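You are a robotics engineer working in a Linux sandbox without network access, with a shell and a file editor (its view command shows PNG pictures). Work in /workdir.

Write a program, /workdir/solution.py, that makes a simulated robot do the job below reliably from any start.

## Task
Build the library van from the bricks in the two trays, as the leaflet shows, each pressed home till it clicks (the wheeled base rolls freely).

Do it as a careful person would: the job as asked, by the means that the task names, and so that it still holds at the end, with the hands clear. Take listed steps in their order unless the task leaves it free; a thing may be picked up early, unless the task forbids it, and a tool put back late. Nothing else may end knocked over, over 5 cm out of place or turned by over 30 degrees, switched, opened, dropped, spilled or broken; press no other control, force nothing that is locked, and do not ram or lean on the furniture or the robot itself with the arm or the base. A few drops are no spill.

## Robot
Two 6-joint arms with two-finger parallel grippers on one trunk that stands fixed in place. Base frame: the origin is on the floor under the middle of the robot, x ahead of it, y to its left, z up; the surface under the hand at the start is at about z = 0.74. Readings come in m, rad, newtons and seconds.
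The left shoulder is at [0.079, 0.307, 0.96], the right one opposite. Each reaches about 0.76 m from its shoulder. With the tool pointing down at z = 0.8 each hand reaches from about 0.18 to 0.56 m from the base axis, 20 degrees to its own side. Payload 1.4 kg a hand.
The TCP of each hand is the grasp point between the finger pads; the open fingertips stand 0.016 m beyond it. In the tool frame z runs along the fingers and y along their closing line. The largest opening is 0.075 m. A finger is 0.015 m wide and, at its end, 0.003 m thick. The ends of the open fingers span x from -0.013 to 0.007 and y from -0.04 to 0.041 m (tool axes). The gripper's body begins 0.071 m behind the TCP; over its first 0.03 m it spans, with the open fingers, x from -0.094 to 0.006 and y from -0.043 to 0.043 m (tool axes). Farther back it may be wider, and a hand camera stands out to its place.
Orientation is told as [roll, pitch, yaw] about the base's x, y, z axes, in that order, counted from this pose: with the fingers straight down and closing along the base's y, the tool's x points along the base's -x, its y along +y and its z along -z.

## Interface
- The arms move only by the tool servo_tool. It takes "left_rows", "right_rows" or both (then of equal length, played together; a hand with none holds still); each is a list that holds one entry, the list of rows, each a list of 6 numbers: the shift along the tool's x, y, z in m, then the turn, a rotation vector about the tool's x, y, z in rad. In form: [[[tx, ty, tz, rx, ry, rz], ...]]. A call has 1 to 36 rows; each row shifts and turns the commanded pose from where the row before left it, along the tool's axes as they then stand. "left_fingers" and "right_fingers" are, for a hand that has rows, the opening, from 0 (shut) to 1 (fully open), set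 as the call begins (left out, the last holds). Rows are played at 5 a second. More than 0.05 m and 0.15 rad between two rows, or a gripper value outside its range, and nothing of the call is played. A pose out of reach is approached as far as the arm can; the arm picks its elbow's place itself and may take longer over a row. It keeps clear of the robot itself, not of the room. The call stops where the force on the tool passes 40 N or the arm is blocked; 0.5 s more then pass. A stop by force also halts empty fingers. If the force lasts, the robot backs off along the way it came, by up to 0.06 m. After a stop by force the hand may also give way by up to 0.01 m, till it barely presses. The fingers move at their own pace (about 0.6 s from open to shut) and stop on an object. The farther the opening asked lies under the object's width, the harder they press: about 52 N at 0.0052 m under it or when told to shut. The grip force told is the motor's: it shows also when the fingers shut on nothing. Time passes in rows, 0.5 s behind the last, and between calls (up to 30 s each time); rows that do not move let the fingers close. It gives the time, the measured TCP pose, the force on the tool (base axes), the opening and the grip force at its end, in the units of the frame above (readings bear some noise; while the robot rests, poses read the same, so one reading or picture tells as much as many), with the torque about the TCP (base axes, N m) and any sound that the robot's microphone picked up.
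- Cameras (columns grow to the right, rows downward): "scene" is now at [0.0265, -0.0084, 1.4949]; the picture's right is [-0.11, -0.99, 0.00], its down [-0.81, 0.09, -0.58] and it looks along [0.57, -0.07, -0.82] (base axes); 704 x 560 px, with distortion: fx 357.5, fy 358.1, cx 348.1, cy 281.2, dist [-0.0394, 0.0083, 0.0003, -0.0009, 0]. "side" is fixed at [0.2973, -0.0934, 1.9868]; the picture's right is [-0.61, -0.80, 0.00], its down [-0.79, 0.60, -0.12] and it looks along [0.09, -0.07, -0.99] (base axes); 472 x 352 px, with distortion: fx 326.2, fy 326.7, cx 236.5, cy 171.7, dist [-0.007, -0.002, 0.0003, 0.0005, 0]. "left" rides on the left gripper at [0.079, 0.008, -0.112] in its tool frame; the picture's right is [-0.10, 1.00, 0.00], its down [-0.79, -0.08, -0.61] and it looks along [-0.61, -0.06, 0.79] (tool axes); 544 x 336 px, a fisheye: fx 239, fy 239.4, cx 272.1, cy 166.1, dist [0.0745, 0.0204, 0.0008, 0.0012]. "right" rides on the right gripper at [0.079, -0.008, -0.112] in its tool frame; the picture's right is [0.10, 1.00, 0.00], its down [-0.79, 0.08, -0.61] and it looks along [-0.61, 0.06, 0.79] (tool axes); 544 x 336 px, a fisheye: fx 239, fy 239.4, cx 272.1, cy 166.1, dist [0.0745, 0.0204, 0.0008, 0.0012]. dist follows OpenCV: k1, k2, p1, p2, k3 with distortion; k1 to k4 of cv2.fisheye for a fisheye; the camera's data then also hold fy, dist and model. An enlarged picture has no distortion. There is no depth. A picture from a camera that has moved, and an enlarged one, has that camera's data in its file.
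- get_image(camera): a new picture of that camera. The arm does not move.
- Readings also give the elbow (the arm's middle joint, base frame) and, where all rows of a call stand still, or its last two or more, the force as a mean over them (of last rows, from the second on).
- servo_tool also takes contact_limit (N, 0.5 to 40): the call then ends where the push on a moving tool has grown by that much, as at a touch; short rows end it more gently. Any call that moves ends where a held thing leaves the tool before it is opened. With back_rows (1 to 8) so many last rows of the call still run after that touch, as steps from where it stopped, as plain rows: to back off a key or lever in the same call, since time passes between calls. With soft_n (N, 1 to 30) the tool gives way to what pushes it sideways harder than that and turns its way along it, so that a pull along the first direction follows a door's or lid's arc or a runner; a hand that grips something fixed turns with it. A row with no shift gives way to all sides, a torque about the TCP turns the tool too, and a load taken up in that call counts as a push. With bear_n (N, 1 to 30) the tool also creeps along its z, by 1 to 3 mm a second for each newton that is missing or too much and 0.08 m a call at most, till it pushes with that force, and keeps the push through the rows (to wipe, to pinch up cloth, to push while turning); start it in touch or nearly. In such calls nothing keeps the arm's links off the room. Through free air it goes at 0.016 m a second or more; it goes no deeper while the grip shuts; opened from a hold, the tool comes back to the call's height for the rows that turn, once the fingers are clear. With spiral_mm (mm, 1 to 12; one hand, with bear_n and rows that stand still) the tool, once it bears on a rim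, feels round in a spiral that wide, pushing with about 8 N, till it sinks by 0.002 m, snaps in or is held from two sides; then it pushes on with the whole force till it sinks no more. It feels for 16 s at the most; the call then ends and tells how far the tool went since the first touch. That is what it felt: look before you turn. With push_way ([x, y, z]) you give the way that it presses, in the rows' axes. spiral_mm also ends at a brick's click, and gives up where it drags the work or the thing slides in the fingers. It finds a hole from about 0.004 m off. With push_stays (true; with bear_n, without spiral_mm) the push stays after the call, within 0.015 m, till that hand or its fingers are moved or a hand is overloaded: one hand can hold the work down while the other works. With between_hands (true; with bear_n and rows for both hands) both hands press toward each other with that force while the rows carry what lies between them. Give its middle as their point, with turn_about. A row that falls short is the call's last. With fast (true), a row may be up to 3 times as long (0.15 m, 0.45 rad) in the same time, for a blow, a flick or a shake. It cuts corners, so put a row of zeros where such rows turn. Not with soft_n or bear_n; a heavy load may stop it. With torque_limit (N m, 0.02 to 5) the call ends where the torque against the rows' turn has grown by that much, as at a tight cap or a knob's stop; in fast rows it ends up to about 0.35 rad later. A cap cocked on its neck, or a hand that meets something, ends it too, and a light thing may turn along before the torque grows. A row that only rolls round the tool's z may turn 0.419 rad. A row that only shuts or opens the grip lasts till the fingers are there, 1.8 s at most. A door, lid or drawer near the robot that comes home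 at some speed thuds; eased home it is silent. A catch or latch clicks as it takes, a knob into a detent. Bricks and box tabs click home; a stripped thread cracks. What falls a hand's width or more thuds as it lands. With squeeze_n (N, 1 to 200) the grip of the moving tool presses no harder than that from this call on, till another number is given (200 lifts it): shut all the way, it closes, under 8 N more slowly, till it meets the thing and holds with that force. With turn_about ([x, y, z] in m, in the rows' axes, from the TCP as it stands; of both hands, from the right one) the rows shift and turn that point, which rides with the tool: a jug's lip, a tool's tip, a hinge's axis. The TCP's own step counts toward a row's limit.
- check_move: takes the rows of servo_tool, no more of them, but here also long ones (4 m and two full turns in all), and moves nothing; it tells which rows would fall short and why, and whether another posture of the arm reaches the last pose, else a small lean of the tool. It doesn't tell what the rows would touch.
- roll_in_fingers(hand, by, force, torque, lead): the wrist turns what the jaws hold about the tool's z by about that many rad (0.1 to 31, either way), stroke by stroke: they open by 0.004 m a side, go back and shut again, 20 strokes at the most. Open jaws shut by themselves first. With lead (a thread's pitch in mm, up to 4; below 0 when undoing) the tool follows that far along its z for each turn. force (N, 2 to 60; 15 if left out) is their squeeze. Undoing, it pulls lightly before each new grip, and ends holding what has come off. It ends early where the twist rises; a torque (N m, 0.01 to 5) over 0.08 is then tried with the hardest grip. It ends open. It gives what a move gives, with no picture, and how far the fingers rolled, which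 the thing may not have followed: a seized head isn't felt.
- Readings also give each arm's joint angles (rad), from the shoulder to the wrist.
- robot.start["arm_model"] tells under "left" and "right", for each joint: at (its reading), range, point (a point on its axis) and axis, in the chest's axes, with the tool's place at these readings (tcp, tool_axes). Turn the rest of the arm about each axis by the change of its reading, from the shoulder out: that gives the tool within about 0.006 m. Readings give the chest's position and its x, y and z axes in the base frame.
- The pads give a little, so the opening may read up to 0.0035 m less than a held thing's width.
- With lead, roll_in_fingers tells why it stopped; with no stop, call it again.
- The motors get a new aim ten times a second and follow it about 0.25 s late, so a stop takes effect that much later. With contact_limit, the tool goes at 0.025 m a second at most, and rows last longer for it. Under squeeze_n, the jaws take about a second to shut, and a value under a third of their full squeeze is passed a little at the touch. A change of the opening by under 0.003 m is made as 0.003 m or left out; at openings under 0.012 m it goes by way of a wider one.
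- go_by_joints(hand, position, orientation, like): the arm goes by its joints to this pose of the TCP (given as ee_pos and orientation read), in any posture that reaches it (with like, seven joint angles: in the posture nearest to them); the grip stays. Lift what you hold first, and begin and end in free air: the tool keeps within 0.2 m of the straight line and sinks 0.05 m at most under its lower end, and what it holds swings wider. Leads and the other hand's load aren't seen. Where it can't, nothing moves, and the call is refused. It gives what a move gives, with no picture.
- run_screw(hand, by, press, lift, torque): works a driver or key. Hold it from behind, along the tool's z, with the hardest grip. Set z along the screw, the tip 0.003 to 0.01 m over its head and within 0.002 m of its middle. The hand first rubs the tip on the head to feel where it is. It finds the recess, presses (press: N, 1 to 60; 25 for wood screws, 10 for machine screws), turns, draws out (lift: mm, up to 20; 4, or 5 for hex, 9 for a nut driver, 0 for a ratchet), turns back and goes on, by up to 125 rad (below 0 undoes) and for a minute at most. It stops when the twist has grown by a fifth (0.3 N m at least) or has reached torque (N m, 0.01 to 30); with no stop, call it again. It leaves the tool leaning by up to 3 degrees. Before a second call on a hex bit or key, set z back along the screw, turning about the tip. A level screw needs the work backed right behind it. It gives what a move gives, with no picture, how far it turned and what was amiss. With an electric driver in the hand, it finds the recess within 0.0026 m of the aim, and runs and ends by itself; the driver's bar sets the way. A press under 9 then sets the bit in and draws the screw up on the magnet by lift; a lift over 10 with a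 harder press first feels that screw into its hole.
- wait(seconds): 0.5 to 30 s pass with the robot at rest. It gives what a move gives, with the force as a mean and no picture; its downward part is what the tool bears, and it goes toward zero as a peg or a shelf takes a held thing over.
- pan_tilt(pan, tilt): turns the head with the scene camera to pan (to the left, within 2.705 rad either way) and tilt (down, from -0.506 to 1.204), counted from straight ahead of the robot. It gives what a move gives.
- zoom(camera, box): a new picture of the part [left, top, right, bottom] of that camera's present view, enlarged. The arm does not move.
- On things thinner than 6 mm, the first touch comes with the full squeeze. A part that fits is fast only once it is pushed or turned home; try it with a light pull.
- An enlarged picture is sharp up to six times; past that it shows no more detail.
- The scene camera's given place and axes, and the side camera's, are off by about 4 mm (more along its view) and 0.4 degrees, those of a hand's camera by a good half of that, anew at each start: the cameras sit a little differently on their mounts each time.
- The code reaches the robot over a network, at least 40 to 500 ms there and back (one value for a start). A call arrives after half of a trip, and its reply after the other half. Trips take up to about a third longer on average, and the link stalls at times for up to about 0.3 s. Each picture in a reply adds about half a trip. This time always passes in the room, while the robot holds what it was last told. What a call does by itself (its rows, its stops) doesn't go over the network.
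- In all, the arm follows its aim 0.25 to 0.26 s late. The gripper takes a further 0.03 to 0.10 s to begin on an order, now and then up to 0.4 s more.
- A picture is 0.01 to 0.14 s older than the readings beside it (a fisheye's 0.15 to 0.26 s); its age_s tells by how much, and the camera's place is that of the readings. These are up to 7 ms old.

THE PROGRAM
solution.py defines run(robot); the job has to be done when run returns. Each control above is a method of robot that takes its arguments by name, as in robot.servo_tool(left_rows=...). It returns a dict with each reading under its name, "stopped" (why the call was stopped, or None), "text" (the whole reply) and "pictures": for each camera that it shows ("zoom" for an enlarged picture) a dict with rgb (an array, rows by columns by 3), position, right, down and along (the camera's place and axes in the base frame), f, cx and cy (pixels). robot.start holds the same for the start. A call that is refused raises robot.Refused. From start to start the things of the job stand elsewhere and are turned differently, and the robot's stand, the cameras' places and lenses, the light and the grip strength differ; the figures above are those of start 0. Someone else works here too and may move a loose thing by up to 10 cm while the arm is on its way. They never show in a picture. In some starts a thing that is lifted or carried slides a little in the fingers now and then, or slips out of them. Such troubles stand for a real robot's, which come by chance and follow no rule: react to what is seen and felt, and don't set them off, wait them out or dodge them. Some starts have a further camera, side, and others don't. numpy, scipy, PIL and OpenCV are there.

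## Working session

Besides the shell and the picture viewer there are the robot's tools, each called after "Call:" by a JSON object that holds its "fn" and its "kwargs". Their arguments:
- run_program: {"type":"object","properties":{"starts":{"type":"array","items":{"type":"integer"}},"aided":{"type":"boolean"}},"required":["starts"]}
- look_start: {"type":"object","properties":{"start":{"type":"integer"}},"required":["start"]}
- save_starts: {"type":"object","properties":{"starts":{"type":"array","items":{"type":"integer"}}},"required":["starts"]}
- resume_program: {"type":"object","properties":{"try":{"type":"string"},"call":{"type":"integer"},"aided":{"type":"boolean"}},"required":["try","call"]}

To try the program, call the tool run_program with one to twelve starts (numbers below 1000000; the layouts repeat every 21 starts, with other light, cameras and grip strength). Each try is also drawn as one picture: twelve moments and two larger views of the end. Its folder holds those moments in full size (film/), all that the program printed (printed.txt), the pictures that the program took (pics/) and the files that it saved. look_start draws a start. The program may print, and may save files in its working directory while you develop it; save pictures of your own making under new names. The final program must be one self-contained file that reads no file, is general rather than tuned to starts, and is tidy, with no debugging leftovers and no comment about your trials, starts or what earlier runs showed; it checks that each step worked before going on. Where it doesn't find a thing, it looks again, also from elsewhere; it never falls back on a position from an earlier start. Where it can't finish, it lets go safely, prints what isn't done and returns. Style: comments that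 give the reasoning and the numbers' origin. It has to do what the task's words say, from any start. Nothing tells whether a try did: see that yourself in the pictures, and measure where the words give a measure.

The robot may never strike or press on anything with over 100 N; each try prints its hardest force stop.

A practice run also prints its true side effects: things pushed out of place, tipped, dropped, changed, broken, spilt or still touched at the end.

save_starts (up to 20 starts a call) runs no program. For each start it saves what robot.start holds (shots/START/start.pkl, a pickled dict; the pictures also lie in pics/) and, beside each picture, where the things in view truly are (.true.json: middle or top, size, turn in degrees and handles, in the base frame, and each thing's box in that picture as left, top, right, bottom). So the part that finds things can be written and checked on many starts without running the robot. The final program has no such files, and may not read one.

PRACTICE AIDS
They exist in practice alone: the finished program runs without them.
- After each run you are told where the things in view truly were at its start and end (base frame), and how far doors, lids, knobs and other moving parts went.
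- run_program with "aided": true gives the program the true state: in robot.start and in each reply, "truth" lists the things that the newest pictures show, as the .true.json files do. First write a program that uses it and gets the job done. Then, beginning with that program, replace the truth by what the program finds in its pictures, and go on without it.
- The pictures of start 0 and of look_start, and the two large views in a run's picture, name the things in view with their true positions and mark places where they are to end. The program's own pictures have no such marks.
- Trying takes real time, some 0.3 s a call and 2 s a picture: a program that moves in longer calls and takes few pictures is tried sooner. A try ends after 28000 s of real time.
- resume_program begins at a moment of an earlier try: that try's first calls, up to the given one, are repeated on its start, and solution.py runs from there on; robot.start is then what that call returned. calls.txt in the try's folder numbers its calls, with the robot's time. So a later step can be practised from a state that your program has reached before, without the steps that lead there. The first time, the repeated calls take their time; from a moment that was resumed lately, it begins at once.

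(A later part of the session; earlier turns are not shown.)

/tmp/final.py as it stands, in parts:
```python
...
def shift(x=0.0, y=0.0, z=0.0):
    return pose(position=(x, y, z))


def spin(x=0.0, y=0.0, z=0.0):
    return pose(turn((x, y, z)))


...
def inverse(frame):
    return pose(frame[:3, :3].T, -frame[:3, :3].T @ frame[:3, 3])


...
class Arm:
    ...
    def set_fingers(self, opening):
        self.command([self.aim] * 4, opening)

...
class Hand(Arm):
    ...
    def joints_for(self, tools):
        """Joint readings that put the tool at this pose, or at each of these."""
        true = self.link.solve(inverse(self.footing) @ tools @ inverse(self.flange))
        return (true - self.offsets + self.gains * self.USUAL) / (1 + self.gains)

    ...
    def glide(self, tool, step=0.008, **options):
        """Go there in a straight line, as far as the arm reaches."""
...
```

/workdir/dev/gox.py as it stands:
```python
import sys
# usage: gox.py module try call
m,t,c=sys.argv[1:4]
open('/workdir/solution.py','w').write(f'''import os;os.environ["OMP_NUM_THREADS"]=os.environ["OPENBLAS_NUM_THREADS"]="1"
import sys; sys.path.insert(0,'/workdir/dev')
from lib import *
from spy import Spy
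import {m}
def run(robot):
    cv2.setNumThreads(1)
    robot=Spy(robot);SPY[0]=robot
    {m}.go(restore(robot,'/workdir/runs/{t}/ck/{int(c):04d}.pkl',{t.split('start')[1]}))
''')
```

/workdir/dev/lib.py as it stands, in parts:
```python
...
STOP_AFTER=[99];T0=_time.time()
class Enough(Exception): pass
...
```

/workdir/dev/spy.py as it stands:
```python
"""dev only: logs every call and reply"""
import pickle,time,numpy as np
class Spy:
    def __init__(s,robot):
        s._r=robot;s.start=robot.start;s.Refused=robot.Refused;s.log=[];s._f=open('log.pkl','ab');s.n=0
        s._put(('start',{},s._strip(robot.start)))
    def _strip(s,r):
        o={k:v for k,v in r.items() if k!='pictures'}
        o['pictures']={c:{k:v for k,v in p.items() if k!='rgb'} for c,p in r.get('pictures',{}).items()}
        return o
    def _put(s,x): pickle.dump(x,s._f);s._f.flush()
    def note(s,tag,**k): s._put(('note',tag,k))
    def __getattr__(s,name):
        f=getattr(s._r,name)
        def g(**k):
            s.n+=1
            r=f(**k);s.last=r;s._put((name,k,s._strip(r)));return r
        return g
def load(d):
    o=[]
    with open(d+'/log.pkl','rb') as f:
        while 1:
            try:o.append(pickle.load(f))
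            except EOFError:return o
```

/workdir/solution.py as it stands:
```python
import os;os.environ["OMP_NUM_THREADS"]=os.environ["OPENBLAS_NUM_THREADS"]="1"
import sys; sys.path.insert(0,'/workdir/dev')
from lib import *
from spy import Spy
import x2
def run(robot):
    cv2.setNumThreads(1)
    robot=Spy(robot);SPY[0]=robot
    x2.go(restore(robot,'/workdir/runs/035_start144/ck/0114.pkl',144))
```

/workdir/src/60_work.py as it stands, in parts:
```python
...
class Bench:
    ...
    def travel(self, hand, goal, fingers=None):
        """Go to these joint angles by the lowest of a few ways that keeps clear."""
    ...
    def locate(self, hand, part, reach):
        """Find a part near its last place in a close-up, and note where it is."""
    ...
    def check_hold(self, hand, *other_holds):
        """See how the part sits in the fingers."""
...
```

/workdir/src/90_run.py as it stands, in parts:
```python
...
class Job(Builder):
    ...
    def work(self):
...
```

```bash
cd /workdir && cat dev/lib.py; ls runs/035_start144/ck | tr '\n' ' '; grep -n "MOUNT" runs/035_start144/notes.txt | cut -c1-150; sed -n 1,170p src/45_hand.py
```

```text
import glob as _g
for _f in sorted(_g.glob('/workdir/src/*.py')): exec(compile(open(_f).read(),_f,'exec'))
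np.set_printoptions(precision=3,suppress=True,linewidth=170)
import os as _os
_N=[0];SPY=[None];VERBOSE=[True]
def _ts(T):
    t=twist_of(T);return '['+' '.join('%.1f'%v for v in np.r_[t[:3]*1e3,t[3:]/DEG])+']'
def note(tag,picture=None,shapes=(),screens=None,keep=None,**k):
    n=SPY[0].n if SPY[0] else 0
    if keep is not None:
        with open('keep.pkl','ab') as o: _pk.dump(dict(n=n,tag=tag,keep=keep,k=k,camera=picture.camera,frames=[f for _,f in shapes]),o)
    def f(v):
        if isinstance(v,np.ndarray): return _ts(v) if v.shape==(4,4) else '['+' '.join('%.3g'%x for x in v.ravel())+']'
        return '%.3g'%v if isinstance(v,float) else str(v)
    with open('notes.txt','a') as o: print(n,tag,*[f'{a}={f(v)}' for a,v in k.items()],file=o)
    if picture is not None:
        _os.makedirs('fits',exist_ok=True);im=picture.rgb[:,:,::-1].copy()
        for i,(shape,frame) in enumerate(shapes):
            e=visible_edges(picture,shape,frame,screens[i] if isinstance(screens,list) else screens)
            for u in picture.project(apply(frame,e[:,:3]))[0]:
                if abs(u).max()<5000: cv2.circle(im,(int(u[0]*16),int(u[1]*16)),12,[(0,0,255),(255,0,255),(255,100,0)][i%3],-1,cv2.LINE_AA,4)
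        for c,w in(((255,255,255),3),((0,0,0),1)): cv2.putText(im,f'{n} {tag}',(4,16),0,.55,c,w,cv2.LINE_AA)
        _N[0]+=1;cv2.imwrite(f'fits/{n:04d}.jpg',im,[cv2.IMWRITE_JPEG_QUALITY,80])
import pickle as _pk,time as _time
STOP_AFTER=[99];T0=_time.time()
class Enough(Exception): pass
_SLOTS=[s for st in LEAFLET for s in st]
def checkpoint(job):
    n=SPY[0].n;_os.makedirs('ck',exist_ok=True)
    idx=lambda p: None if p is None else job.parts.index(p)
    S=dict(hands=[{k:v for k,v in h.__dict__.items() if k not in('robot','held','sounds','link')} for h in job.hands],held=[idx(h.held) for h in job.hands],
        parts=job.parts,van=idx(job.van),furniture=job.furniture,mounted=[_SLOTS.index(s) for s in job.mounted],site=job.site,builder=job.builder and job.hands.index(job.builder),n=n,
        rest={k:v for k,v in job.__dict__.items() if k not in('robot','hands','parts','van','furniture','mounted','site','builder','failures')})
    _pk.dump(S,open(f'ck/{n:04d}.pkl','wb'));note('ck',real=int(_time.time()-T0),cpu=int(_time.process_time()),mounted=len(job.mounted))
    if len(job.mounted)>=STOP_AFTER[0]: raise Enough()
def restore(robot,path,start):
    S=_pk.load(open(path,'rb'));robot.start=_pk.load(open(f'/workdir/shots/{start%21}/start.pkl','rb'))
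    job=Job(robot);job.parts=S['parts'];job.van=job.parts[S['van']];job.furniture=S['furniture'];job.mounted=[_SLOTS[i] for i in S['mounted']];job.site=S['site']
    for h,d,i in zip(job.hands,S['hands'],S['held']): d.pop('link',0);h.__dict__.update(d);h.held=None if i is None else job.parts[i]
    for p in job.parts: p.shape=SHAPES[p.kind]
    for s in job.mounted: job.van.shape=job.van.shape.joined(SHAPES[s.kind],s.frame)
    job.builder=None if S['builder'] is None else job.hands[S['builder']];job.__dict__.update(S['rest']);robot.n=S['n']
    if 'checked' not in S['rest']: job.sounds=[];job.checked=len(job.mounted)
    for h in job.hands: h.sounds=job.sounds
    return job
0000.pkl 0034.pkl 0050.pkl 0069.pkl 0114.pkl 0134.pkl 0179.pkl 0198.pkl 0245.pkl 0287.pkl 0305.pkl 0360.pkl 0402.pkl 0450.pkl 0469.pkl 0520.pkl 0535.pkl 0582.pkl 0624.pkl 0642.pkl 0679.pkl 0693.pkl 0703.pkl 0737.pkl 0779.pkl 0794.pkl 0843.pkl 0880.pkl 0889.pkl 0922.pkl 0964.pkl 1001.pkl 1048.pkl 1064.pkl 1098.pkl 1101.pkl 1131.pkl 71:79 MOUNT slot=teal brick 2x4 at (-2, 1)
134:145 MOUNT slot=teal brick 2x4 at (-2, -1)
193:209 MOUNT slot=teal brick 2x4 at (1, 0)
237:258 MOUNT slot=teal slope 2x4 at (3, 0)
291:315 MOUNT slot=red brick 1x2 at (-2.5, 0)
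344:370 MOUNT slot=yellow brick 1x2 at (-1.5, 0)
381:412 MOUNT slot=blue brick 1x2 at (-0.5, 0)
444:481 MOUNT slot=green brick 1x2 at (-2.5, 0)
504:546 MOUNT slot=purple brick 1x2 at (-1.5, 0)
545:592 MOUNT slot=orange brick 1x2 at (-0.5, 0)
601:653 MOUNT slot=white window 1x2 at (1, 1.5)
660:713 MOUNT slot=white window 1x2 at (1, -1.5)
695:750 MOUNT slot=white window 1x4 at (2.5, 0)
745:803 MOUNT slot=white window 1x4 at (-3.5, 0)
794:856 MOUNT slot=teal plate 2x4 at (-2, 1)
860:934 MOUNT slot=teal plate 2x4 at (-2, -1)
899:975 MOUNT slot=white plate 3x4 at (1.5, 0)
933:1011 MOUNT slot=yellow slope 2x2 at (-1, 0)
995:1078 MOUNT slot=orange round 1x1 at (1.5, -0.5)
1027:1109 MOUNT slot=yellow slope 2x2 at (-3, 0)


class Hand(Arm):
    """An arm with its camera, which teaches it where it truly is.

    The errors are: offset and gain of each joint's reading, a shift and a turn of
    the whole arm, and a shift and a turn of the tool against the last joint.
    """

    ERROR_SPREAD = np.r_[[0.04] * 6, 0.01, 0.02, 0.02, 0.02, 0.01, 0.005,
                         0.015, 0.008, 0.008, 0.01, 0.02, 0.01, [0.001] * 3, [0.004] * 3]
    USUAL = np.array([0, 0.8, 1.3, 1.0, 1.57, 0])       # where the gains have no effect
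    UNEXPLAINED = np.r_[[0.8 * MM] * 3, [0.3 * DEG] * 3]    # what this model leaves over in a look

    def __init__(self, robot, hand, sounds):
        super().__init__(robot, hand, sounds)
        self.lens = robot.start["pictures"][hand]
        self.mount = inverse(self.link.forward(self.joints)) @ camera_pose(self.lens)
        self.sightings = []                 # the last ones of the van and of other parts, 20 of each
        self.set_errors(np.zeros(24))
        self.held = self.hold = None        # the part in the fingers and its pose in the tool's axes
        self.taken_at = None                # the tool's pose when it took that part
        self.hold_score = 0.0               # how well the last picture agreed with the hold

    def set_errors(self, errors):
        self.errors = errors
        self.offsets, self.gains = errors[:6], errors[6:12]
        self.footing = shift(*self.link.points[0]) @ pose_of(errors[12:18]) @ shift(*-self.link.points[0])
        self.flange = pose_of(errors[18:])

    def true_joints(self, joints):
        return joints + self.offsets + self.gains * (joints - self.USUAL)

    def tool_at(self, joints):
        return self.footing @ self.link.forward(self.true_joints(joints)) @ self.flange

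    @property
    def tool(self):
        return self.tool_at(self.joints)

    def joints_for(self, tools):
        """Joint readings that put the tool at this pose, or at each of these."""
        true = self.link.solve(inverse(self.footing) @ tools @ inverse(self.flange))
        return (true - self.offsets + self.gains * self.USUAL) / (1 + self.gains)

    def slack(self, tools):
        return self.link.slack(self.joints_for(tools))

    def learn(self, seen, of_van, expected, vagueness, key):
        """Take in that a thing lying flat near `expected` was seen at `seen`.

        vagueness: how far its x, y and yaw may be from the expected ones.
        Sightings with the same key are of one thing that has not moved.
        """
        others, alike = ([old for old in self.sightings if old[0] == group] for group in (not of_van, of_van))
        newest = (of_van, self.joints, inverse(self.tool) @ seen, expected, vagueness, key)
        self.sightings = others + alike[-19:] + [newest]
        things = {}
        for *_, vagueness, key in self.sightings:
            things.setdefault(key, (24 + 3 * len(things), vagueness))
        spread = np.concatenate([self.ERROR_SPREAD] + [vagueness for _, vagueness in things.values()])
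        values = np.r_[self.errors, np.zeros(3 * len(things))]
        for step in range(3):
            normal, pull = np.diag(spread ** -2.0), -values / spread ** 2
            for _, joints, in_tool, expected, _, key in self.sightings:
                first = things[key][0]
                tool, axes, points = self.link.chain(self.true_joints(joints))
                tool = self.footing @ tool @ self.flange
                found, (x, y, yaw) = tool @ in_tool, values[first:first + 3]
                truth = shift(x, y) @ turned(expected, yaw)
                miss = np.r_[found[:3, 3] - truth[:3, 3], turn_vector(found[:3, :3] @ truth[:3, :3].T)]
                rates = np.zeros((6, len(values)))
                rates[:, :6] = np.vstack([np.cross(axes, found[:3, 3] - apply(self.footing, points)).T, axes.T])
                rates[:, 6:12] = rates[:, :6] * (joints - self.USUAL)
                for column, frame in ((12, shift(*self.link.points[0])), (18, tool)):
                    rates[:3, column:column + 3] = rates[3:, column + 3:column + 6] = frame[:3, :3]
                    rates[:3, column + 3:column + 6] = np.cross(frame[:3, :3].T, found[:3, 3] - frame[:3, 3]).T
                rates[[0, 1, 5], [first, first + 1, first + 2]] = -1
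                weights = self.UNEXPLAINED ** -2.0
                if step:    # a sighting that fits badly counts for less
                    weights = weights / (1 + (miss ** 2 @ weights) / 25)
                normal += rates.T @ (rates * weights[:, None])
                pull -= rates.T @ (weights * miss)
            values = values + np.linalg.solve(normal, pull)
            self.set_errors(values[:24])
        return self.tool @ in_tool

    def command(self, aims, fingers=None):
        super().command(aims, fingers)
        if self.held and self.opening < NOTHING_HELD:
            raise Trouble(f"the {self.held} is not in the fingers")

    def look(self, points, margin=0.0):
        """An enlarged picture that shows these points with a margin (m) around them."""
        camera = self.tool @ self.mount
        local = apply(inverse(camera), points)
        pixels = lens_pixels(self.lens, local)
        size = np.array(self.lens["rgb"].shape[1::-1])
        # 46 pixels make the sixfold enlargement, past which there is no more detail.
        half = np.ptp(pixels, axis=0).max() / 2 + margin * self.lens["f"] / np.linalg.norm(local.mean(0))
        half = np.clip(half, 46, 120)
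        middle = np.clip((pixels.min(0) + pixels.max(0)) / 2, half, size - half)
        box = [int(x) for x in np.r_[middle - half, middle + half]]
        return Picture(self.robot.zoom(camera=self.name, box=box)["pictures"]["zoom"], camera)

    def finger_screens(self):
        return make_fingers(self.opening).solids.moved(self.tool)

    def find_own_fingers(self):
        """Correct the camera's place on its mount by where it sees the open fingers; False if it can't tell.

        The place is least sure along the view, which shows in how far apart the fingers look.
        """
        fingers = make_fingers(self.opening)
        picture = self.look(apply(self.tool, fingers.edges[:, :3]), 5 * MM)
        sight = unit(apply(self.tool, (0, 0, FINGERTIP)) - picture.eye)
        guesses = search(picture, fingers, [shift(*sight * far * MM) @ self.tool for far in range(-14, 15, 2)],
                         7 * MM, lying=False)
        fit = max((refine(picture, fingers, guess, [5 * MM] * 3 + [0.003] * 3, 1.5 * MM, prior=self.tool)
                   for _, guess in guesses[:5]), key=lambda fit: fit.score)
        note("fingers", hand=self.name, score=fit.score, miss=inverse(self.tool) @ fit.frame, picture=picture,
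             shapes=[(fingers, fit.frame)])
        if fit.score > 0.28:    # one finger alone scores about 0.2
            self.mount = inverse(fit.frame) @ picture.camera
        return fit.score > 0.28

    def glide(self, tool, step=0.008, **options):
        """Go there in a straight line, as far as the arm reaches."""
        start = self.tool
        way, rotation = tool[:3, 3] - start[:3, 3], turn_vector(tool[:3, :3] @ start[:3, :3].T)
        count = int(max(np.linalg.norm(way) / step, np.linalg.norm(rotation) / 0.08)) + 2
        path = self.joints_for(np.array([pose(turn(rotation * t) @ start[:3, :3], start[:3, 3] + way * t)
                                         for t in eased(count)]))
        self.follow(path, **options)

    def poise(self, tool, bound_for, fingers=None):
        """Settle at a pose, each joint coming from the side that it will go on from."""
        goal = self.joints_for(tool)
        if self.link.slack(goal) < 0:
            raise Rethink(f"the {self.name} arm does not reach that far")
        # A joint that has no part in it always comes from the same side, so that its play stays the same.
        ways = np.where(self.joints_for(bound_for) > goal - 0.002, 1, -1)
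        self.settle(goal, ways, fingers)

    def touch(self, point, drop):
        """Lower a point that rides on the tool by the shoulder alone, so that it ends with a light push."""
        aim = self.aim.copy()
        lever = -self.link.jacobian(self.true_joints(self.joints), point)[2, SHOULDER]
        aim[SHOULDER] = self.motors[SHOULDER] + drop / lever + self.link.dead_band(self.joints)[SHOULDER] + 0.006
        self.command(list(np.linspace(self.aim, aim, 8)[1:]) + [aim])

    def presses(self, point, forces):
        """Push straight down with that point, by each of these forces in turn."""
        touching = self.aim.copy()
        per_newton = -self.link.jacobian(self.true_joints(self.joints), point)[2] / STIFFNESS
        for force in forces:
            pushing = touching + force * per_newton
            with contextlib.suppress(Trouble):      # a part that snaps home can jolt the arm into a stop
                self.command(list(np.linspace(self.aim, pushing, 9)[1:]) + [pushing] * 4)
            note("  press", n=force, force=self.force)
            yield force
            if self.stopped:
                return

    def relax(self):
        """Take the push away. The joints spring back as it goes, so this takes two rounds."""
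        for share in (0.8, 1):
            self.command(list(np.linspace(self.aim, self.aim + share * (self.motors - self.aim), 5)[1:]))
```

```bash
cd /workdir && cat src/60_work.py
```

```text
# ---------------------------------------------------------------------------
# Handling single parts
# ---------------------------------------------------------------------------

PARKED = np.array([-0.5, -0.1, 1.62, 1.3, 1.57, 0])     # either arm; clear of the head's view
FIRST_LOOK, LAST_LOOK = 0.055, 0.026    # how far behind its grip the tool stands when it looks
WIDEST_LOOK = 0.04                      # a part that is farther from its place is left to the scene camera
LEAST_ROOM = 2.5 * MM                   # beside a finger: the arm stops within about 1.5 mm


class Bench:
    """The table with what is on it, and the two hands that work there."""

    def __init__(self, robot):
        self.robot = robot
        self.sounds = []                        # a brick clicks as it latches, and pops if it comes loose again
        self.hands = [Hand(robot, name, self.sounds) for name in ("left", "right")]
        self.failures = []                      # (hand, tool's pose) of the grips that have gone wrong
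        self.furniture, self.van, self.parts, self.mounted = None, None, [], []

    def obstacles(self, *ignored, loose=True):
        solids = self.furniture.solids
        for part in self.parts:
            if part not in ignored and (loose or part is self.van):
                solids += (part.shape.solids if part is self.van else part.shape.box).moved(part.frame)
        return Obstacles(solids)

    @staticmethod
    def raised(hand, joints, height):
        """Joint angles that hold the tool as these do, but at least that high and, if need be, nearer."""
        tool = hand.tool_at(joints)
        inward = (hand.link.points[0] - tool[:3, 3]) * (1, 1, 0)
        tool = shift(z=max(0, TABLE + height - tool[2, 3])) @ tool
        lifted = hand.joints_for(np.array([shift(*inward * share) @ tool for share in np.arange(0, 0.5, 0.03)]))
        reached = hand.link.slack(lifted) > 0.01
        return lifted[reached.argmax()] if reached.any() else joints - (0, 2 * height, 0, 0, 0, 0)

    @staticmethod
    def way_room(hand, path, openings, obstacles):
        room, load = np.inf, box_points(hand.held.shape.box.hulls[0], 0.008) if hand.held else None
        for joints in path:
            tool = hand.tool_at(joints)
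            room = min(room, tool[2, 3] - FINGERTIP - TABLE, *(obstacles.room(tool, opening) for opening in openings))
            if hand.held:
                points = apply(tool @ hand.hold, load)
                room = min(room, obstacles.distance(points).min(), points[:, 2].min() - TABLE)
        return room

    def travel(self, hand, goal, fingers=None):
        """Go to these joint angles by the lowest of a few ways that keeps clear."""
        for other in self.hands:
            if other is not hand and np.abs(goal - PARKED).max() > 0.05:
                self.park(other)
        start, obstacles = hand.joints, self.obstacles(hand.held)
        openings = {round(opening, 3) for opening in (hand.opening, fingers) if opening is not None}
        enough = min(0.018, 0.8 * self.way_room(hand, [start, goal], openings, obstacles))
        routes = [[]] + [[self.raised(hand, start, height), self.raised(hand, goal, height)]
                         for height in (0.09, 0.12, 0.16, 0.2)]
        routes.append([routes[-1][0], np.r_[(start[0] + goal[0]) / 2, PARKED[1:5], (start[5] + goal[5]) / 2],
                       routes[-1][1]])
        ways = []
        for stations in routes:
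            path = joint_path(start, *stations, goal)
            fine = np.linspace(np.array([start] + path[:-1]), np.array(path), 3)[1:].reshape(-1, 6)
            ways.append((self.way_room(hand, fine, openings, obstacles), path))
            if ways[-1][0] >= enough:
                break
        room, path = max(ways, key=lambda way: way[0])
        note("travel", hand=hand.name, route=len(ways), room=room * 1e3)
        hand.follow(path, fingers)

    def park(self, hand):
        if np.abs(hand.joints - PARKED).max() > 0.05:
            if self.furniture is None:
                hand.follow(joint_path(hand.joints, PARKED))
            else:
                self.travel(hand, PARKED)

    def screens(self, hand, target):
        """All that may hide the target from the hand's camera."""
        solids = hand.finger_screens()
        for part in self.parts:
            if part not in (target, hand.held) and np.linalg.norm(part.middle - target.middle) < 0.13:
                solids += part.shape.bodies.moved(part.frame)
        if hand.held not in (None, target):
            solids += hand.held.shape.solids.moved(hand.tool @ hand.hold)
        return solids

    def locate(self, hand, part, reach):
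        """Find a part near its last place in a close-up, and note where it is."""
        rough = len(hand.sightings) < 2     # the hand's errors are still unknown
        reach = max(reach, 0.025 * rough)
        picture = hand.look(apply(part.frame, part.shape.corners), reach)
        screens = self.screens(hand, part)
        spread = [0.01] * 3 + [0.1] * 3 if rough or part.perched else lying_spread(0.005, 0.005, 0.02, 0.1)
        fit = fit_near(picture, part.shape, part.frame, reach, spread, screens)
        if part is self.van or reach > 8 * MM:      # the van may have rolled at any time
            fit = in_right_row(picture, part.shape, fit, spread, screens)
        if part is not self.van and reach > 8 * MM and fit.score < 0.42:
            # A fair fit scores more. The part may have been turned or, less likely, lie on another side.
            others = [refine(picture, part.shape, other.frame, spread, 1.2 * MM, screens)
                      for other in self.matches_in(picture, part, part.middle, part.bottom, screens)[:3]]
            fit = max([fit] + [other for other in others if other.score > 0.33],
                      key=lambda fit: evidence_of(fit) * (2 if part.shape.rest_at(fit.frame) == part.rest else 1))
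        note("locate", hand=hand.name, part=str(part), score=fit.score, miss=inverse(part.frame) @ fit.frame,
             picture=picture, shapes=[(part.shape, fit.frame)], screens=screens, keep=(part.colour, part.kind, part.frame, reach, rough, screens.hulls, len(self.mounted)))
        if fit.score < (0.2 if part is self.van else 0.25) or not self.has_colour(picture, part, fit.frame, screens):
            if reach < WIDEST_LOOK:
                part.seen_as = None
                self.locate(hand, part, WIDEST_LOOK)
                return
            if part is not self.van:
                self.parts.remove(part)
            raise Trouble(f"the {part} is not where it was")
        if np.abs(fit.frame - part.frame)[:3, :3].max() > 0.3:
            part.frame, part.seen_as = fit.frame, None
            raise Rethink(f"the {part} lies otherwise than was thought")
        if part.perched:
            part.frame = fit.frame
            return
        moved = np.linalg.norm((fit.frame - part.frame)[:2, 3]) > (0.03 if rough else 0.012)
        if part.seen_as is None or moved:
            vagueness = (0.03 if moved else 5 * MM,) * 2 + (1.0,)
            part.seen_as = (self.furniture.settled(part.shape, part.frame), vagueness, object())
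        part.frame = hand.learn(fit.frame, part is self.van, *part.seen_as)

    @staticmethod
    def colour_in(picture, colour):
        return colour_mask(colour, *hue_saturation_value(picture.smooth, np.percentile(picture.smooth, 80)), True)

    def has_colour(self, picture, part, frame, screens):
        """Whether what lies there has the part's colour; the one-by-two bricks differ in nothing else."""
        if part is self.van:
            return True
        inside = silhouette(picture, part.shape.bodies.moved(frame))
        return (inside & (self.colour_in(picture, part.colour) | silhouette(picture, screens))).sum() > inside.sum() / 3

    def matches_in(self, picture, part, point, height, screens):
        """How the part may lie, on any side, near a point on that level; the likeliest first."""
        pixel = picture.project(np.r_[point[:2], height + 0.01])[0]
        matches = matches_near(picture, self.colour_in(picture, part.colour), part.on_each_side(),
                               pixel, 0.025, lambda _: height, screens)
        return sorted((match for match in matches if not match.overlaps(self.van)), key=lambda match: -match.evidence)

    @staticmethod
    def opening_for(tool, width, obstacles):
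        """The opening that leaves the fingers most room on both sides, and that room."""
        best = (-1, 0)
        for gap in (7 * MM, 4.5 * MM, 3 * MM):
            opening = min(FULL_OPENING, width + 2 * gap)
            room = obstacles.room(tool, opening)
            if room > 0:
                room = min(room, *(obstacles.room(tool @ shift(z=-back), opening) for back in (0.02, 0.045)))
            best = max(best, (min(room, (opening - width) / 2), opening))
            if room > gap:
                break
        return best[::-1]

    def pick(self, hand, part, grip):
        note("PICK", hand=hand.name, part=str(part), cost=grip.cost, reach=float(hand.link.reach(part.middle)))
        self.travel(hand, hand.joints_for(part.frame @ grip.tool @ shift(z=-FIRST_LOOK)), FULL_OPENING)
        self.locate(hand, part, 0.015)
        opening, room = self.opening_for(part.frame @ grip.tool, grip.width, self.obstacles(part))
        self.failures.append((hand, part.frame @ grip.tool))
        if room < LEAST_ROOM - MM or hand.slack(part.frame @ grip.tool) < 0.03:
            raise Rethink(f"the {part} has to be taken in another way")
        for attempt in range(6):
            tool = part.frame @ grip.tool
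            hand.poise(tool @ shift(z=-LAST_LOOK), tool, opening)
            self.locate(hand, part, 5 * MM)
            miss = twist_of(inverse(part.frame @ grip.tool) @ hand.tool)
            note("  above", miss=pose_of(miss), room=room * 1e3)
            if np.abs(miss[:2]).max() < (1.2 + 0.3 * attempt) * MM:
                break
        # Down along the tool, with the joints that have no part in that left alone.
        tool = part.frame @ grip.tool
        low = apply(tool, (0, 0, FINGERTIP))[2] < part.bottom + 3 * MM
        hand.glide(hand.tool @ shift(z=MM * low - miss[2]), step=0.006, free=not low)
        for attempt in range(4):
            miss = (inverse(tool) @ hand.tool)[:3, 3]
            note("  at grip", miss=inverse(tool) @ hand.tool, force=hand.force)
            if (np.abs(miss) < np.array([3, 4, 2.5]) * MM + 0.7 * attempt * MM).all():
                break
            if miss[2] < -6 * MM and np.linalg.norm(hand.force) > 10:
                raise Trouble(f"the fingers have met something on their way to the {part}")
            hand.glide(tool, step=0.002, free=not low)
        else:
            raise Trouble(f"the {hand.name} hand does not get to the {part}")
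        hand.set_fingers(0)
        note("  shut", miss=inverse(tool) @ hand.tool, force=hand.force, opening=hand.opening)
        width = np.ptp(part.shape.bodies.hulls[0], axis=0)[np.abs(grip.tool[:3, 1]).argmax()]
        if not width - 6 * MM < hand.opening < grip.width + 6 * MM:
            raise Trouble(f"the fingers have not shut on the {part}")
        hold, part.seen_as = inverse(hand.tool) @ part.frame, None
        hand.held, hand.hold, hand.taken_at = part, squared(hold, part.shape), hand.tool
        up = shift(z=0.03) @ hand.tool
        hand.glide(up if hand.slack(up) > 0.01 else hand.tool @ shift(z=-0.04))
        self.check_hold(hand, hold)
        self.failures.pop()

    @staticmethod
    def fit_held(hand, picture, screens, *other_holds):
        """Search for the part in the fingers. Between the pads it can only slide and tip."""
        shape, tool = hand.held.shape, hand.tool
        middle = apply(hand.hold, shape.middle)
        sight = unit((middle - hand.mount[:3, 3]) * (1, 0, 1))
        tipped = [shift(*middle + sight * depth * MM) @ spin(y=tip * DEG) @ shift(*-middle) @ hand.hold
                  for depth in (-10, -5, 0, 5, 10) for tip in (-20, -10, 0, 10, 20)]
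        # Seen from the side, a brick looks much the same when it is tipped, so what is expected counts for more.
        guesses = [(1.15, tool @ hold) for hold in (hand.hold, *other_holds)] + [
            (1, match) for _, match in search(picture, shape, list(tool @ tipped), 0.012, screens, lying=False)[:4]]
        spread = [0.004] * 3 + [0.06] * 3
        _, fit = max(((weight, refine(picture, shape, guess, spread, 3 * MM, screens)) for weight, guess in guesses),
                     key=lambda pair: pair[0] * pair[1].score * pair[1].count)
        return refine(picture, shape, fit.frame, spread, 1.2 * MM, screens)

    def check_hold(self, hand, *other_holds):
        """See how the part sits in the fingers."""
        part = hand.held
        part.frame = hand.tool @ hand.hold
        picture, screens = hand.look(apply(part.frame, part.shape.corners), 8 * MM), self.screens(hand, part)
        fit = self.fit_held(hand, picture, screens, *other_holds)
        note("hold", score=fit.score, miss=inverse(hand.tool @ hand.hold) @ fit.frame, picture=picture, opening=hand.opening,
             shapes=[(part.shape, fit.frame)], screens=screens, hold=hand.hold, keep=(part.kind, hand.tool))
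        if fit.score < 0.2:
            raise Trouble(f"the {part} does not sit in the fingers as it should")
        hand.hold, hand.hold_score = inverse(hand.tool) @ fit.frame, fit.score

    def landing(self, hand, frame, planned):
        """The tool's pose that gives the held part that pose, though it may have slid or tipped since the plan
        was made. Without room for that, the part is set down as it hangs."""
        shape, tool = hand.held.shape, frame @ inverse(hand.hold)
        if hand.slack(tool) > 0.02 and self.obstacles(hand.held).room(tool, hand.opening) > MM:
            return tool
        return shape.set_on(apply(frame, shape.corners)[:, 2].min(), planned @ hand.hold) @ inverse(hand.hold)

    def put_down(self, hand, frame, planned):
        part, tool = hand.held, self.landing(hand, frame, planned)
        note("PUT", hand=hand.name, part=str(part), at=frame)
        above = shift(z=0.025) @ tool
        self.travel(hand, hand.joints_for(above if hand.slack(above) > 0 else tool @ shift(z=-0.035)))
        with contextlib.suppress(Trouble):      # what can't be made out is set down by feel
            self.check_hold(hand)
        tool = self.landing(hand, frame, planned)
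        # The aim lies 3 mm under the surface, as the height is only known that well.
        hand.glide(shift(z=-3 * MM) @ tool, step=0.005, free=False)
        note("  down", miss=inverse(tool) @ hand.tool, force=hand.force)
        part.frame = self.furniture.settled(part.shape, hand.tool @ hand.hold)
        self.let_go(hand, self.opening_for(hand.tool, hand.opening, self.obstacles(part))[0])
        self.locate(hand, part, 9 * MM)

    @staticmethod
    def let_go(hand, opening):
        hand.held = None
        hand.set_fingers(opening)
        hand.glide(hand.tool @ shift(z=-0.045))
```

```bash
cd /workdir && cat src/70_fetch.py
```

```text
# ---------------------------------------------------------------------------
# Moving parts to where they are needed
# ---------------------------------------------------------------------------

HANDY_REACH = 0.35      # from its shoulder, an arm is steadiest about here
STEADY_REACH = 0.41     # with the van's middle farther out, the arm sways over its far side
FAR, PULL = 0.62, 0.045     # past this reach only tilted grips are left; how far such a part is pulled in
AWKWARD = 6.5           # a grip that costs more is tilted, leaning and skewed all at once, or has failed
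# Half length and width of the patch kept free for the van: room to roll, and for the fingers.
SITE = np.array([0.105, 0.07])


def ease(hand, tools):
    """Slack (rad) left at these poses and on the way back from them; under 0 they won't do."""
    joints = hand.joints_for(tools)
    slack = np.minimum(hand.link.slack(joints) - 0.06, hand.slack(tools @ shift(z=-FIRST_LOOK)) - 0.02)
    # Where an upright tool would sway, a tilted one has to do: that brings the wrist nearer.
    return np.where((tools[..., 2, 2] < -0.99) & (hand.link.sway(joints) > 1.2 * MM), -1, slack)


class Porter(Bench):
    """Plans which hand takes a part by which grip, and where it sets it down."""

    def __init__(self, robot):
        super().__init__(robot)
        self.builder = None     # the hand that mounts the parts
        self.site = None        # where the van is to stand

    def times_failed(self, hand, tools):
        """For each of these poses, how many grips within 20 mm and 12 degrees of it have gone wrong."""
        return sum((np.abs(tools - tool) < pose(np.full((3, 3), 0.2), [0.02] * 3) + MM).all((1, 2))
                   for other, tool in self.failures if other is hand) + np.zeros(len(tools))

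    def ways_to_take(self, part, hands, grips, obstacles):
        """(cost, hand, grip) of the ways that are in reach and have room, the best first."""
        tools = part.frame @ np.array([grip.tool for grip in grips])
        ways = [(grip.cost + 0.06 / (slack + 0.04) + sway / MM + 4 * failed, hand, grip, sway) for hand in hands
                for grip, slack, sway, failed in zip(grips, ease(hand, tools), hand.link.sway(hand.joints_for(tools)),
                                                     self.times_failed(hand, tools)) if slack > 0]
        for cost, hand, grip, sway in sorted(ways, key=lambda way: way[0])[:250]:
            room = self.opening_for(part.frame @ grip.tool, grip.width, obstacles)[1]
            if room > LEAST_ROOM:
                yield cost + max(0, 1 - (room - sway) / (5 * MM)) * 3, hand, grip

    def on_site(self, points, margin=0.0):
        site = self.van.frame if self.van_stands_well() else self.site
        return (np.abs(apply(inverse(site), points)[..., :2]) < SITE + margin).all(-1)

    def free_places(self, part, obstacles, shunned=None, lying=None):
        """Poses on the table or in a tray with room around them, and what each costs.

        The part lies on the same side as now, or as in the given pose.
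        """
        lying = part.shape.set_on(0, part.shape.rests[part.rest] if lying is None else lying)
        lying = shift(*-apply(lying, part.shape.middle)[:2]) @ lying
        spots = np.array([(x, y, TABLE + 9 * MM) for x in np.arange(self.furniture.front + 0.035, 0.6, 0.015)
                          for y in np.arange(-0.42, 0.421, 0.015)])
        radius = np.linalg.norm(apply(lying, part.shape.corners)[:, :2], axis=1).max()
        spare = np.minimum(obstacles.distance(spots, 0.08), spots[:, 0] - self.furniture.front - 0.01) - radius
        fit = (spare > 5 * MM) & ~self.on_site(spots, radius - 3 * MM)
        if shunned is not None:
            fit &= np.linalg.norm(spots[:, None, :2] - shunned[:, :2], axis=2).min(1) > 0.06 + radius
        spots, spare = spots[fit], spare[fit]
        costs = (np.abs(self.builder.link.reach(spots) - HANDY_REACH) / 0.07) ** 2 - np.minimum(spare, 0.025) / 0.012
        costs += np.linalg.norm(spots - part.middle, axis=1) / 0.4
        yaws = np.array([spin(z=yaw * DEG) for yaw in range(0, 360, 15)]) @ lying
        places = np.array([shift(x, y, self.furniture.level((x, y))) for x, y, _ in spots]).reshape(-1, 1, 4, 4) @ yaws
        return places.reshape(-1, 4, 4), np.repeat(costs, len(yaws))

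    def places_for_builder(self, part, grips, obstacles):
        """The free places from which the builder reaches the part with one of these grips."""
        places, costs = self.free_places(part, obstacles)
        slack = np.max([ease(self.builder, places @ grip.tool) for grip in grips[:8]], 0)
        fit = slack > 0.02
        return places[fit], costs[fit] + 0.06 / (slack[fit] + 0.02)

    def plan_carry(self, part, ways, places, costs, obstacles, grips_after=None):
        """The best (hand, grip, place) that has room at the place, also for one of the grips after."""
        if not ways or not len(places):
            return None
        tools = [inverse(squared(inverse(grip.tool), part.shape)) for _, _, grip in ways]
        slack = np.array([ease(hand, places @ tool) for (_, hand, _), tool in zip(ways, tools)])
        totals = np.add.outer([cost for cost, _, _ in ways], costs) + 0.03 / (np.abs(slack) + 0.02)
        totals[slack <= 0] = np.inf
        for _ in range(min(200, (slack > 0).sum())):
            way, index = np.unravel_index(totals.argmin(), totals.shape)
            (_, hand, grip), there = ways[way], Part(part.colour, part.kind, places[index])
            if self.opening_for(there.frame @ tools[way], grip.width, obstacles)[1] >= LEAST_ROOM + MM and (
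                    grips_after is None or any(self.ways_to_take(there, [self.builder], grips_after, obstacles))):
                return hand, grip, there.frame
            # What is in the way there may well be in the way of the neighbouring plans.
            totals += 0.2 * (np.linalg.norm((places - there.frame)[:, :2, 3], axis=1) < 0.02)
            totals[way, index] = np.inf
        return None

    def some_ways(self, part, obstacles):
        """A choice of ways to take a part, with each hand that can."""
        grips = grips_for(part.kind, part.rest)
        return [way for hand in self.hands
                for way in itertools.islice(self.ways_to_take(part, [hand], grips, obstacles), 30)]

    def carry(self, part, plan):
        hand, grip, place = plan
        self.pick(hand, part, grip)
        self.put_down(hand, place, place @ inverse(squared(inverse(grip.tool), part.shape)))

    def set_aside(self, hand, grips_after=None):
        """Set the held part down: best where the builder can take it anew, at worst where it came from."""
        part, obstacles = hand.held, self.obstacles(hand.held)
        way = [(0, hand, Grip(inverse(hand.hold), min(hand.opening, 4 * PITCH), 0))]
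        plan = grips_after and self.plan_carry(part, way, *self.places_for_builder(part, grips_after, obstacles),
                                               obstacles, grips_after)
        plan = plan or self.plan_carry(part, way, *self.free_places(part, obstacles), obstacles)
        place = plan[2] if plan else hand.taken_at @ hand.hold
        self.put_down(hand, place, place @ inverse(hand.hold))

    def in_the_way(self, part, tools, width):
        """The other loose parts that the gripper would come near at these poses."""
        return [other for other in self.parts if other not in (part, self.van)
                and any(self.opening_for(tool, width, Obstacles(other.shape.box.moved(other.frame)))[1]
                        < LEAST_ROOM + 1.5 * MM for tool in tools)]

    def clear_away(self, part, shunned, depth=0):
        """Move a part to some place that is off the site and away from these points."""
        obstacles = self.obstacles(part)
        plan = self.plan_carry(part, self.some_ways(part, obstacles),
                               *self.free_places(part, obstacles, shunned), obstacles)
        if plan:
            return self.carry(part, plan)
        if depth < 2:
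            for _, _, grip in self.some_ways(part, self.obstacles(part, loose=False))[:1]:
                for other in self.in_the_way(part, [part.frame @ grip.tool], grip.width)[:1]:
                    return self.clear_away(other, np.vstack([shunned, part.middle]), depth + 1)
        raise Trouble(f"the {part} cannot be moved out of the way")

    def nearest_hand(self, part):
        return min(self.hands, key=lambda hand: hand.link.reach(part.middle))

    def pull_nearer(self, part, obstacles):
        """Hook a stud with the fingertips and slide the part toward the shoulder; False if that can't be done.

        Over the part the tool can tilt more than beside it, and so it reaches farther.
        """
        hand, fork = self.nearest_hand(part), 4 * MM    # opened this far, the tips centre on the stud
        outward = unit((part.middle - hand.link.points[0]) * (1, 1, 0))
        pull = shift(*-PULL * outward)
        if (part.rest or part.kind.startswith("window")
                or obstacles.distance(apply(pull @ part.frame, part.shape.corners)).min() < 0):
            return False    # it would roll, tip over or get caught
        # Pulled by a near stud in line with its middle, it follows without turning much.
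        stud = min(apply(part.frame, part.shape.studs),
                   key=lambda stud: abs(np.cross(stud - part.middle, outward)[2]) + 0.5 * stud @ outward)
        for beyond, tilt in itertools.product((8 * MM, 2 * MM), (40, 44, 48, 52, 55)):
            tool = pose(pointing(math.atan2(outward[1], outward[0]), tilt * DEG), stud + beyond * outward)
            tool = tool @ shift(x=-FINGER_FRONT, z=-FINGERTIP)
            if ease(hand, shift(*3 * MM * outward) @ tool) > 0 and obstacles.room(tool, fork) > LEAST_ROOM:
                break
        else:
            return False
        note("PULL", hand=hand.name, part=str(part), beyond=beyond, tilt=tilt)
        on_part = inverse(part.frame) @ tool
        self.travel(hand, hand.joints_for(shift(z=0.015) @ tool @ shift(z=-0.04)), FULL_OPENING)
        for reach in (0.015, 5 * MM):
            self.locate(hand, part, reach)
            hand.glide(shift(z=0.015) @ part.frame @ on_part @ shift(z=-0.01))
        hand.set_fingers(fork)
        tool = part.frame @ on_part
        hand.glide(shift(z=0.012) @ tool)
        tool = shift(z=-2 * MM) @ tool      # so that the tips bear lightly on the top
        hand.glide(tool, step=0.003, free=False)
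        note("  on it", miss=inverse(tool) @ hand.tool, force=hand.force)
        hand.glide(shift(*-(PULL + beyond - STUD_RADIUS) * outward) @ tool, step=0.004, free=False)
        note("  pulled", miss=inverse(pull @ tool) @ hand.tool, force=hand.force)
        hand.glide(shift(z=0.03) @ hand.tool)
        hand.set_fingers(FULL_OPENING)
        # It is looked for halfway, as it may have come all the way or not at all.
        part.frame, part.seen_as = shift(*-PULL / 2 * outward) @ part.frame, None
        self.locate(hand, part, 0.03)
        return True

    def bring(self, part, targets, grips_after=None):
        """One move that gets a part to one of its targets, or makes that easier.

        targets(obstacles) gives places and their costs.
        """
        obstacles = self.obstacles(part)
        ways = self.some_ways(part, obstacles)
        if self.nearest_hand(part).link.reach(part.middle) > FAR and all(cost > AWKWARD for cost, _, _ in ways):
            if self.pull_nearer(part, obstacles):
                return None
        plan = self.plan_carry(part, ways, *targets(obstacles), obstacles, grips_after)
        if plan:
            return self.carry(part, plan)
        # Would it work without the other loose parts? Then one of them has to go.
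        fixed = self.obstacles(part, loose=False)
        plan = self.plan_carry(part, self.some_ways(part, fixed), *targets(fixed), fixed, grips_after)
        if plan:
            _, grip, place = plan
            near = [other for other in self.parts if other not in (part, self.van)
                    and np.linalg.norm((other.frame - place)[:2, 3]) < 0.1]
            near.sort(key=lambda other: np.linalg.norm((other.frame - place)[:2, 3]))
            for other in (near if ways else self.in_the_way(part, [part.frame @ grip.tool], grip.width))[:1]:
                return self.clear_away(other, np.array([part.middle, place[:3, 3]]))
        # Else halfway: to where a hand can take it from straight above.
        plan = self.plan_carry(part, ways, *self.free_places(part, obstacles, part.middle[None]), obstacles)
        if plan:
            return self.carry(part, plan)
        raise Trouble(f"no hand can take the {part}")

    def turn_over(self, part):
        """One move toward standing a fallen part upright.

        The table lets the tool tilt by about 45 degrees either way, which rolls the
        part nearly onto its next side; it drops the rest of the way as it is let go.
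        """
        obstacles, grips = self.obstacles(part), rolling_grips(part)
        ways = list(itertools.islice(self.ways_to_take(part, self.hands, grips, obstacles), 30))
        for angle, way in itertools.product((90, 84, 78), sorted(ways, key=lambda way: way[0])):
            lying = part.shape.set_on(TABLE, rolled(part, way[2], angle))
            if Obstacles(Solids()).room(lying @ way[2].tool, way[2].width + 0.014) > LEAST_ROOM + MM:
                plan = self.plan_carry(part, [way], *self.free_places(part, obstacles, lying=lying), obstacles)
                if plan:
                    return self.carry(part, plan)
        return self.bring(part, lambda obstacles: self.places_for_builder(part, grips, obstacles), grips)

    def choose_site(self):
        """Pick the builder and the van's place.

        The van stands across that arm's reach. The arm comes down on an arc, and
        so pushes sideways on the wheels, where they do not roll.
        """
        furniture, fixed, sites = self.furniture, Obstacles(self.furniture.solids), []
        loose = np.array([part.middle for part in self.parts if part is not self.van]).reshape(-1, 3)
        outline = box_points(box_corners((-0.08, -0.047, 5 * MM), (0.08, 0.047, 6 * MM)), 0.01)
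        for hand, x, y in itertools.product(self.hands, np.arange(0.28, 0.52, 0.01), np.arange(-0.4, 0.401, 0.01)):
            shoulder, reach = hand.link.points[0], hand.link.reach(np.array([x, y, 0]))
            level = furniture.level((x, y))
            self.site = flat(x, y, level, math.atan2(y - shoulder[1], x - shoulder[0]) + math.pi / 2)
            points = apply(self.site, outline)
            if (not 0.3 < reach < 0.47 or points[:, 0].min() < furniture.front + 0.02
                    or fixed.distance(points).min() < 5 * MM):
                continue
            # Parts on the site or out of this hand's reach cost a move each, and the middle is
            # needed for handing parts over. A tray only serves if the free table is too far off.
            moves = self.on_site(loose, 0.015).sum() + 0.5 * (hand.link.reach(loose) > 0.47).sum()
            cost = ((reach - HANDY_REACH) / 0.04) ** 2 + 0.6 * moves - min(y * np.sign(shoulder[1]), 0.2) / 0.03
            sites.append((cost + 10 * (level > TABLE) + 20 * (reach > STEADY_REACH), hand, self.site))
        if not sites:
            raise Trouble("there is no room for the van")
        _, self.builder, self.site = min(sites, key=lambda site: site[0])
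        note("SITE", hand=self.builder.name, site=self.site, reach=float(self.builder.link.reach(self.site[:3, 3])))

    def van_stands_well(self):
        """Once it is built on, the van is only carried back if it has gone far or to the table's edge,
        and if it still fits in the gripper."""
        miss, leeway = inverse(self.site) @ self.van.frame, 2.5 if self.mounted else 1
        wheels = apply(self.van.frame, [(x, y * WHEEL_FACES[1], 0) for x in (-AXLE, AXLE) for y in (-1, 1)])
        return (np.abs([miss[0, 3] / 0.025, miss[1, 3] / 0.015, miss[1, 0] / math.sin(9 * DEG)]).max() < leeway
                and wheels[:, 0].min() > self.furniture.front + 3 * MM or self.van.shape.high[2] > 0.102)

    def prepare_site(self):
        """One move toward having the van alone on its site; False if it is there already."""
        for part in sorted(self.parts, key=lambda part: np.linalg.norm(part.middle - self.site[:3, 3])):
            if part is not self.van and self.on_site(apply(part.frame, part.shape.corners), -8 * MM).any():
                self.clear_away(part, self.site[None, :3, 3])
                return True
        if self.van_stands_well():
            return False
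        self.bring(self.van, lambda _: (np.array([self.site, self.site @ spin(z=math.pi)]), np.zeros(2)))
        return True
```

```bash
cd /workdir && cat > dev/x3.py <<'E'
from lib import *
def go(job):
    # Recovery test: the next part is let fall from 5 mm over the van's studs, as if it had slipped.
    real=job.mount
    def mount(slot):
        job.mount=real; del job.__dict__['mount']
        hand,van=job.builder,job.van
        there=shift(x=0.030,y=0.003)@slot.frame@spin(z=0.2)
        above=van.frame@there@shift(z=van.shape.high[2]-slot.frame[2,3]+0.025)
        job.travel(hand,hand.joints_for(above@inverse(hand.hold)))
        job.check_hold(hand); job.locate(hand,van,0.012)
        hand.glide(van.frame@there@shift(z=0.010)@inverse(hand.hold))
        hand.set_fingers(hand.opening+0.012)
        hand.glide(shift(z=0.03)@hand.tool)
        hand.set_fingers(0)
    job.mount=mount
    STOP_AFTER[0]=len(job.mounted)+1
    import lib
    ck=lib.checkpoint
    def checkpoint(j):
        if len(j.mounted)>=STOP_AFTER[0]: raise Enough()
    lib.checkpoint=checkpoint
    try: job.work()
    except Enough: pass
E
python dev/gox.py x3 035_start144 360
```

```text
(no output)
```

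Call:
{"fn": "resume_program", "kwargs": {"try": "035_start144", "call": 360}}

```text
start 144: the program ran to its end; ended at 2119 s after 418 calls; force stops 0; side effects: none; picture: runs/039_start144/film.png
truly, at the start (base frame, m): black wheeled base middle [0.504, 0.009, 0.758], turned -73.0 degrees; teal two-by-four brick middle [0.477, -0.391, 0.758], turned -175.0 degrees; teal two-by-four brick middle [0.373, -0.088, 0.752], turned -139.0 degrees; teal two-by-four brick middle [0.4, 0.046, 0.752], turned -68.0 degrees; teal two-by-four sloped brick middle [0.285, -0.014, 0.752], turned -99.0 degrees; red one-by-two brick middle [0.619, 0.04, 0.752], turned 91.0 degrees; yellow one-by-two brick middle [0.333, 0.365, 0.758], turned -56.0 degrees; blue one-by-two brick middle [0.377, 0.155, 0.752], turned -127.0 degrees; green one-by-two brick middle [0.555, -0.336, 0.758], turned -135.0 degrees; purple one-by-two brick middle [0.425, -0.264, 0.758], turned -150.0 degrees; orange one-by-two brick middle [0.368, 0.255, 0.758], turned 17.0 degrees; white one-by-two window frame middle [0.656, -0.01, 0.761], turned 64.0 degrees; white one-by-two window frame middle [0.548, -0.4, 0.767], turned 87.0 degrees; white one-by-four window frame middle [0.565, -0.207, 0.767], turned -6.0 degrees; white one-by-four window frame middle [0.379, -0.03, 0.761], turned -1.0 degrees; teal two-by-four building plate middle [0.646, 0.542, 0.745], turned 147.0 degrees
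truly, at the end (base frame, m): black wheeled base middle [0.355, 0.118, 0.758], turned -121.0 degrees; teal two-by-four brick middle [0.363, 0.132, 0.784], turned -31.0 degrees; teal two-by-four brick middle [0.352, 0.083, 0.784], turned 59.0 degrees; teal two-by-four brick middle [0.325, 0.099, 0.784], turned 59.0 degrees; teal two-by-four sloped brick middle [0.38, 0.159, 0.784], turned 59.0 degrees; red one-by-two brick middle [0.335, 0.084, 0.803], turned 148.0 degrees; yellow one-by-two brick middle [0.353, 0.118, 0.805], turned -31.0 degrees; blue one-by-two brick middle [0.384, 0.314, 0.758], turned -105.0 degrees; green one-by-two brick middle [0.555, -0.336, 0.758], turned -135.0 degrees; purple one-by-two brick middle [0.425, -0.264, 0.758], turned -150.0 degrees; orange one-by-two brick middle [0.368, 0.255, 0.758], turned 17.0 degrees; white one-by-two window frame middle [0.656, -0.01, 0.761], turned 64.0 degrees; white one-by-two window frame middle [0.548, -0.4, 0.767], turned 87.0 degrees; white one-by-four window frame middle [0.565, -0.207, 0.767], turned -6.0 degrees; white one-by-four window frame middle [0.379, -0.03, 0.761], turned -1.0 degrees; teal two-by-four building plate middle [0.646, 0.542, 0.745], turned 147.0 degrees
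Starting the step anew: the yellow brick 1x2 is not in the fingers.
Starting the step anew: the yellow brick 1x2 is not where it was.
Starting the step anew: no yellow brick 1x2 is to be seen.
Starting the step anew: no yellow brick 1x2 is to be seen.
Starting the step anew: no yellow brick 1x2 is to be seen.
Starting the step anew: no yellow brick 1x2 is to be seen.
Not done: the yellow brick 1x2 at (-1.5, 0) is not mounted.
Not done: the blue brick 1x2 at (-0.5, 0) is not mounted.
Not done: the green brick 1x2 at (-2.5, 0) is not mounted.
Not done: the purple brick 1x2 at (-1.5, 0) is not mounted.
Not done: the orange brick 1x2 at (-0.5, 0) is not mounted.
Not done: the white window 1x2 at (1, 1.5) is not mounted.
Not done: the white window 1x2 at (1, -1.5) is not mounted.
Not done: the white window 1x4 at (2.5, 0) is not mounted.
Not done: the white window 1x4 at (-3.5, 0) is not mounted.
Not done: the teal plate 2x4 at (-2, 1) is not mounted.
Not done: the teal plate 2x4 at (-2, -1) is not mounted.
Not done: the white plate 3x4 at (1.5, 0) is not mounted.
Not done: the yellow slope 2x2 at (-1, 0) is not mounted.
Not done: the orange round 1x1 at (1.5, -0.5) is not mounted.
Not done: the yellow slope 2x2 at (-3, 0) is not mounted.
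```

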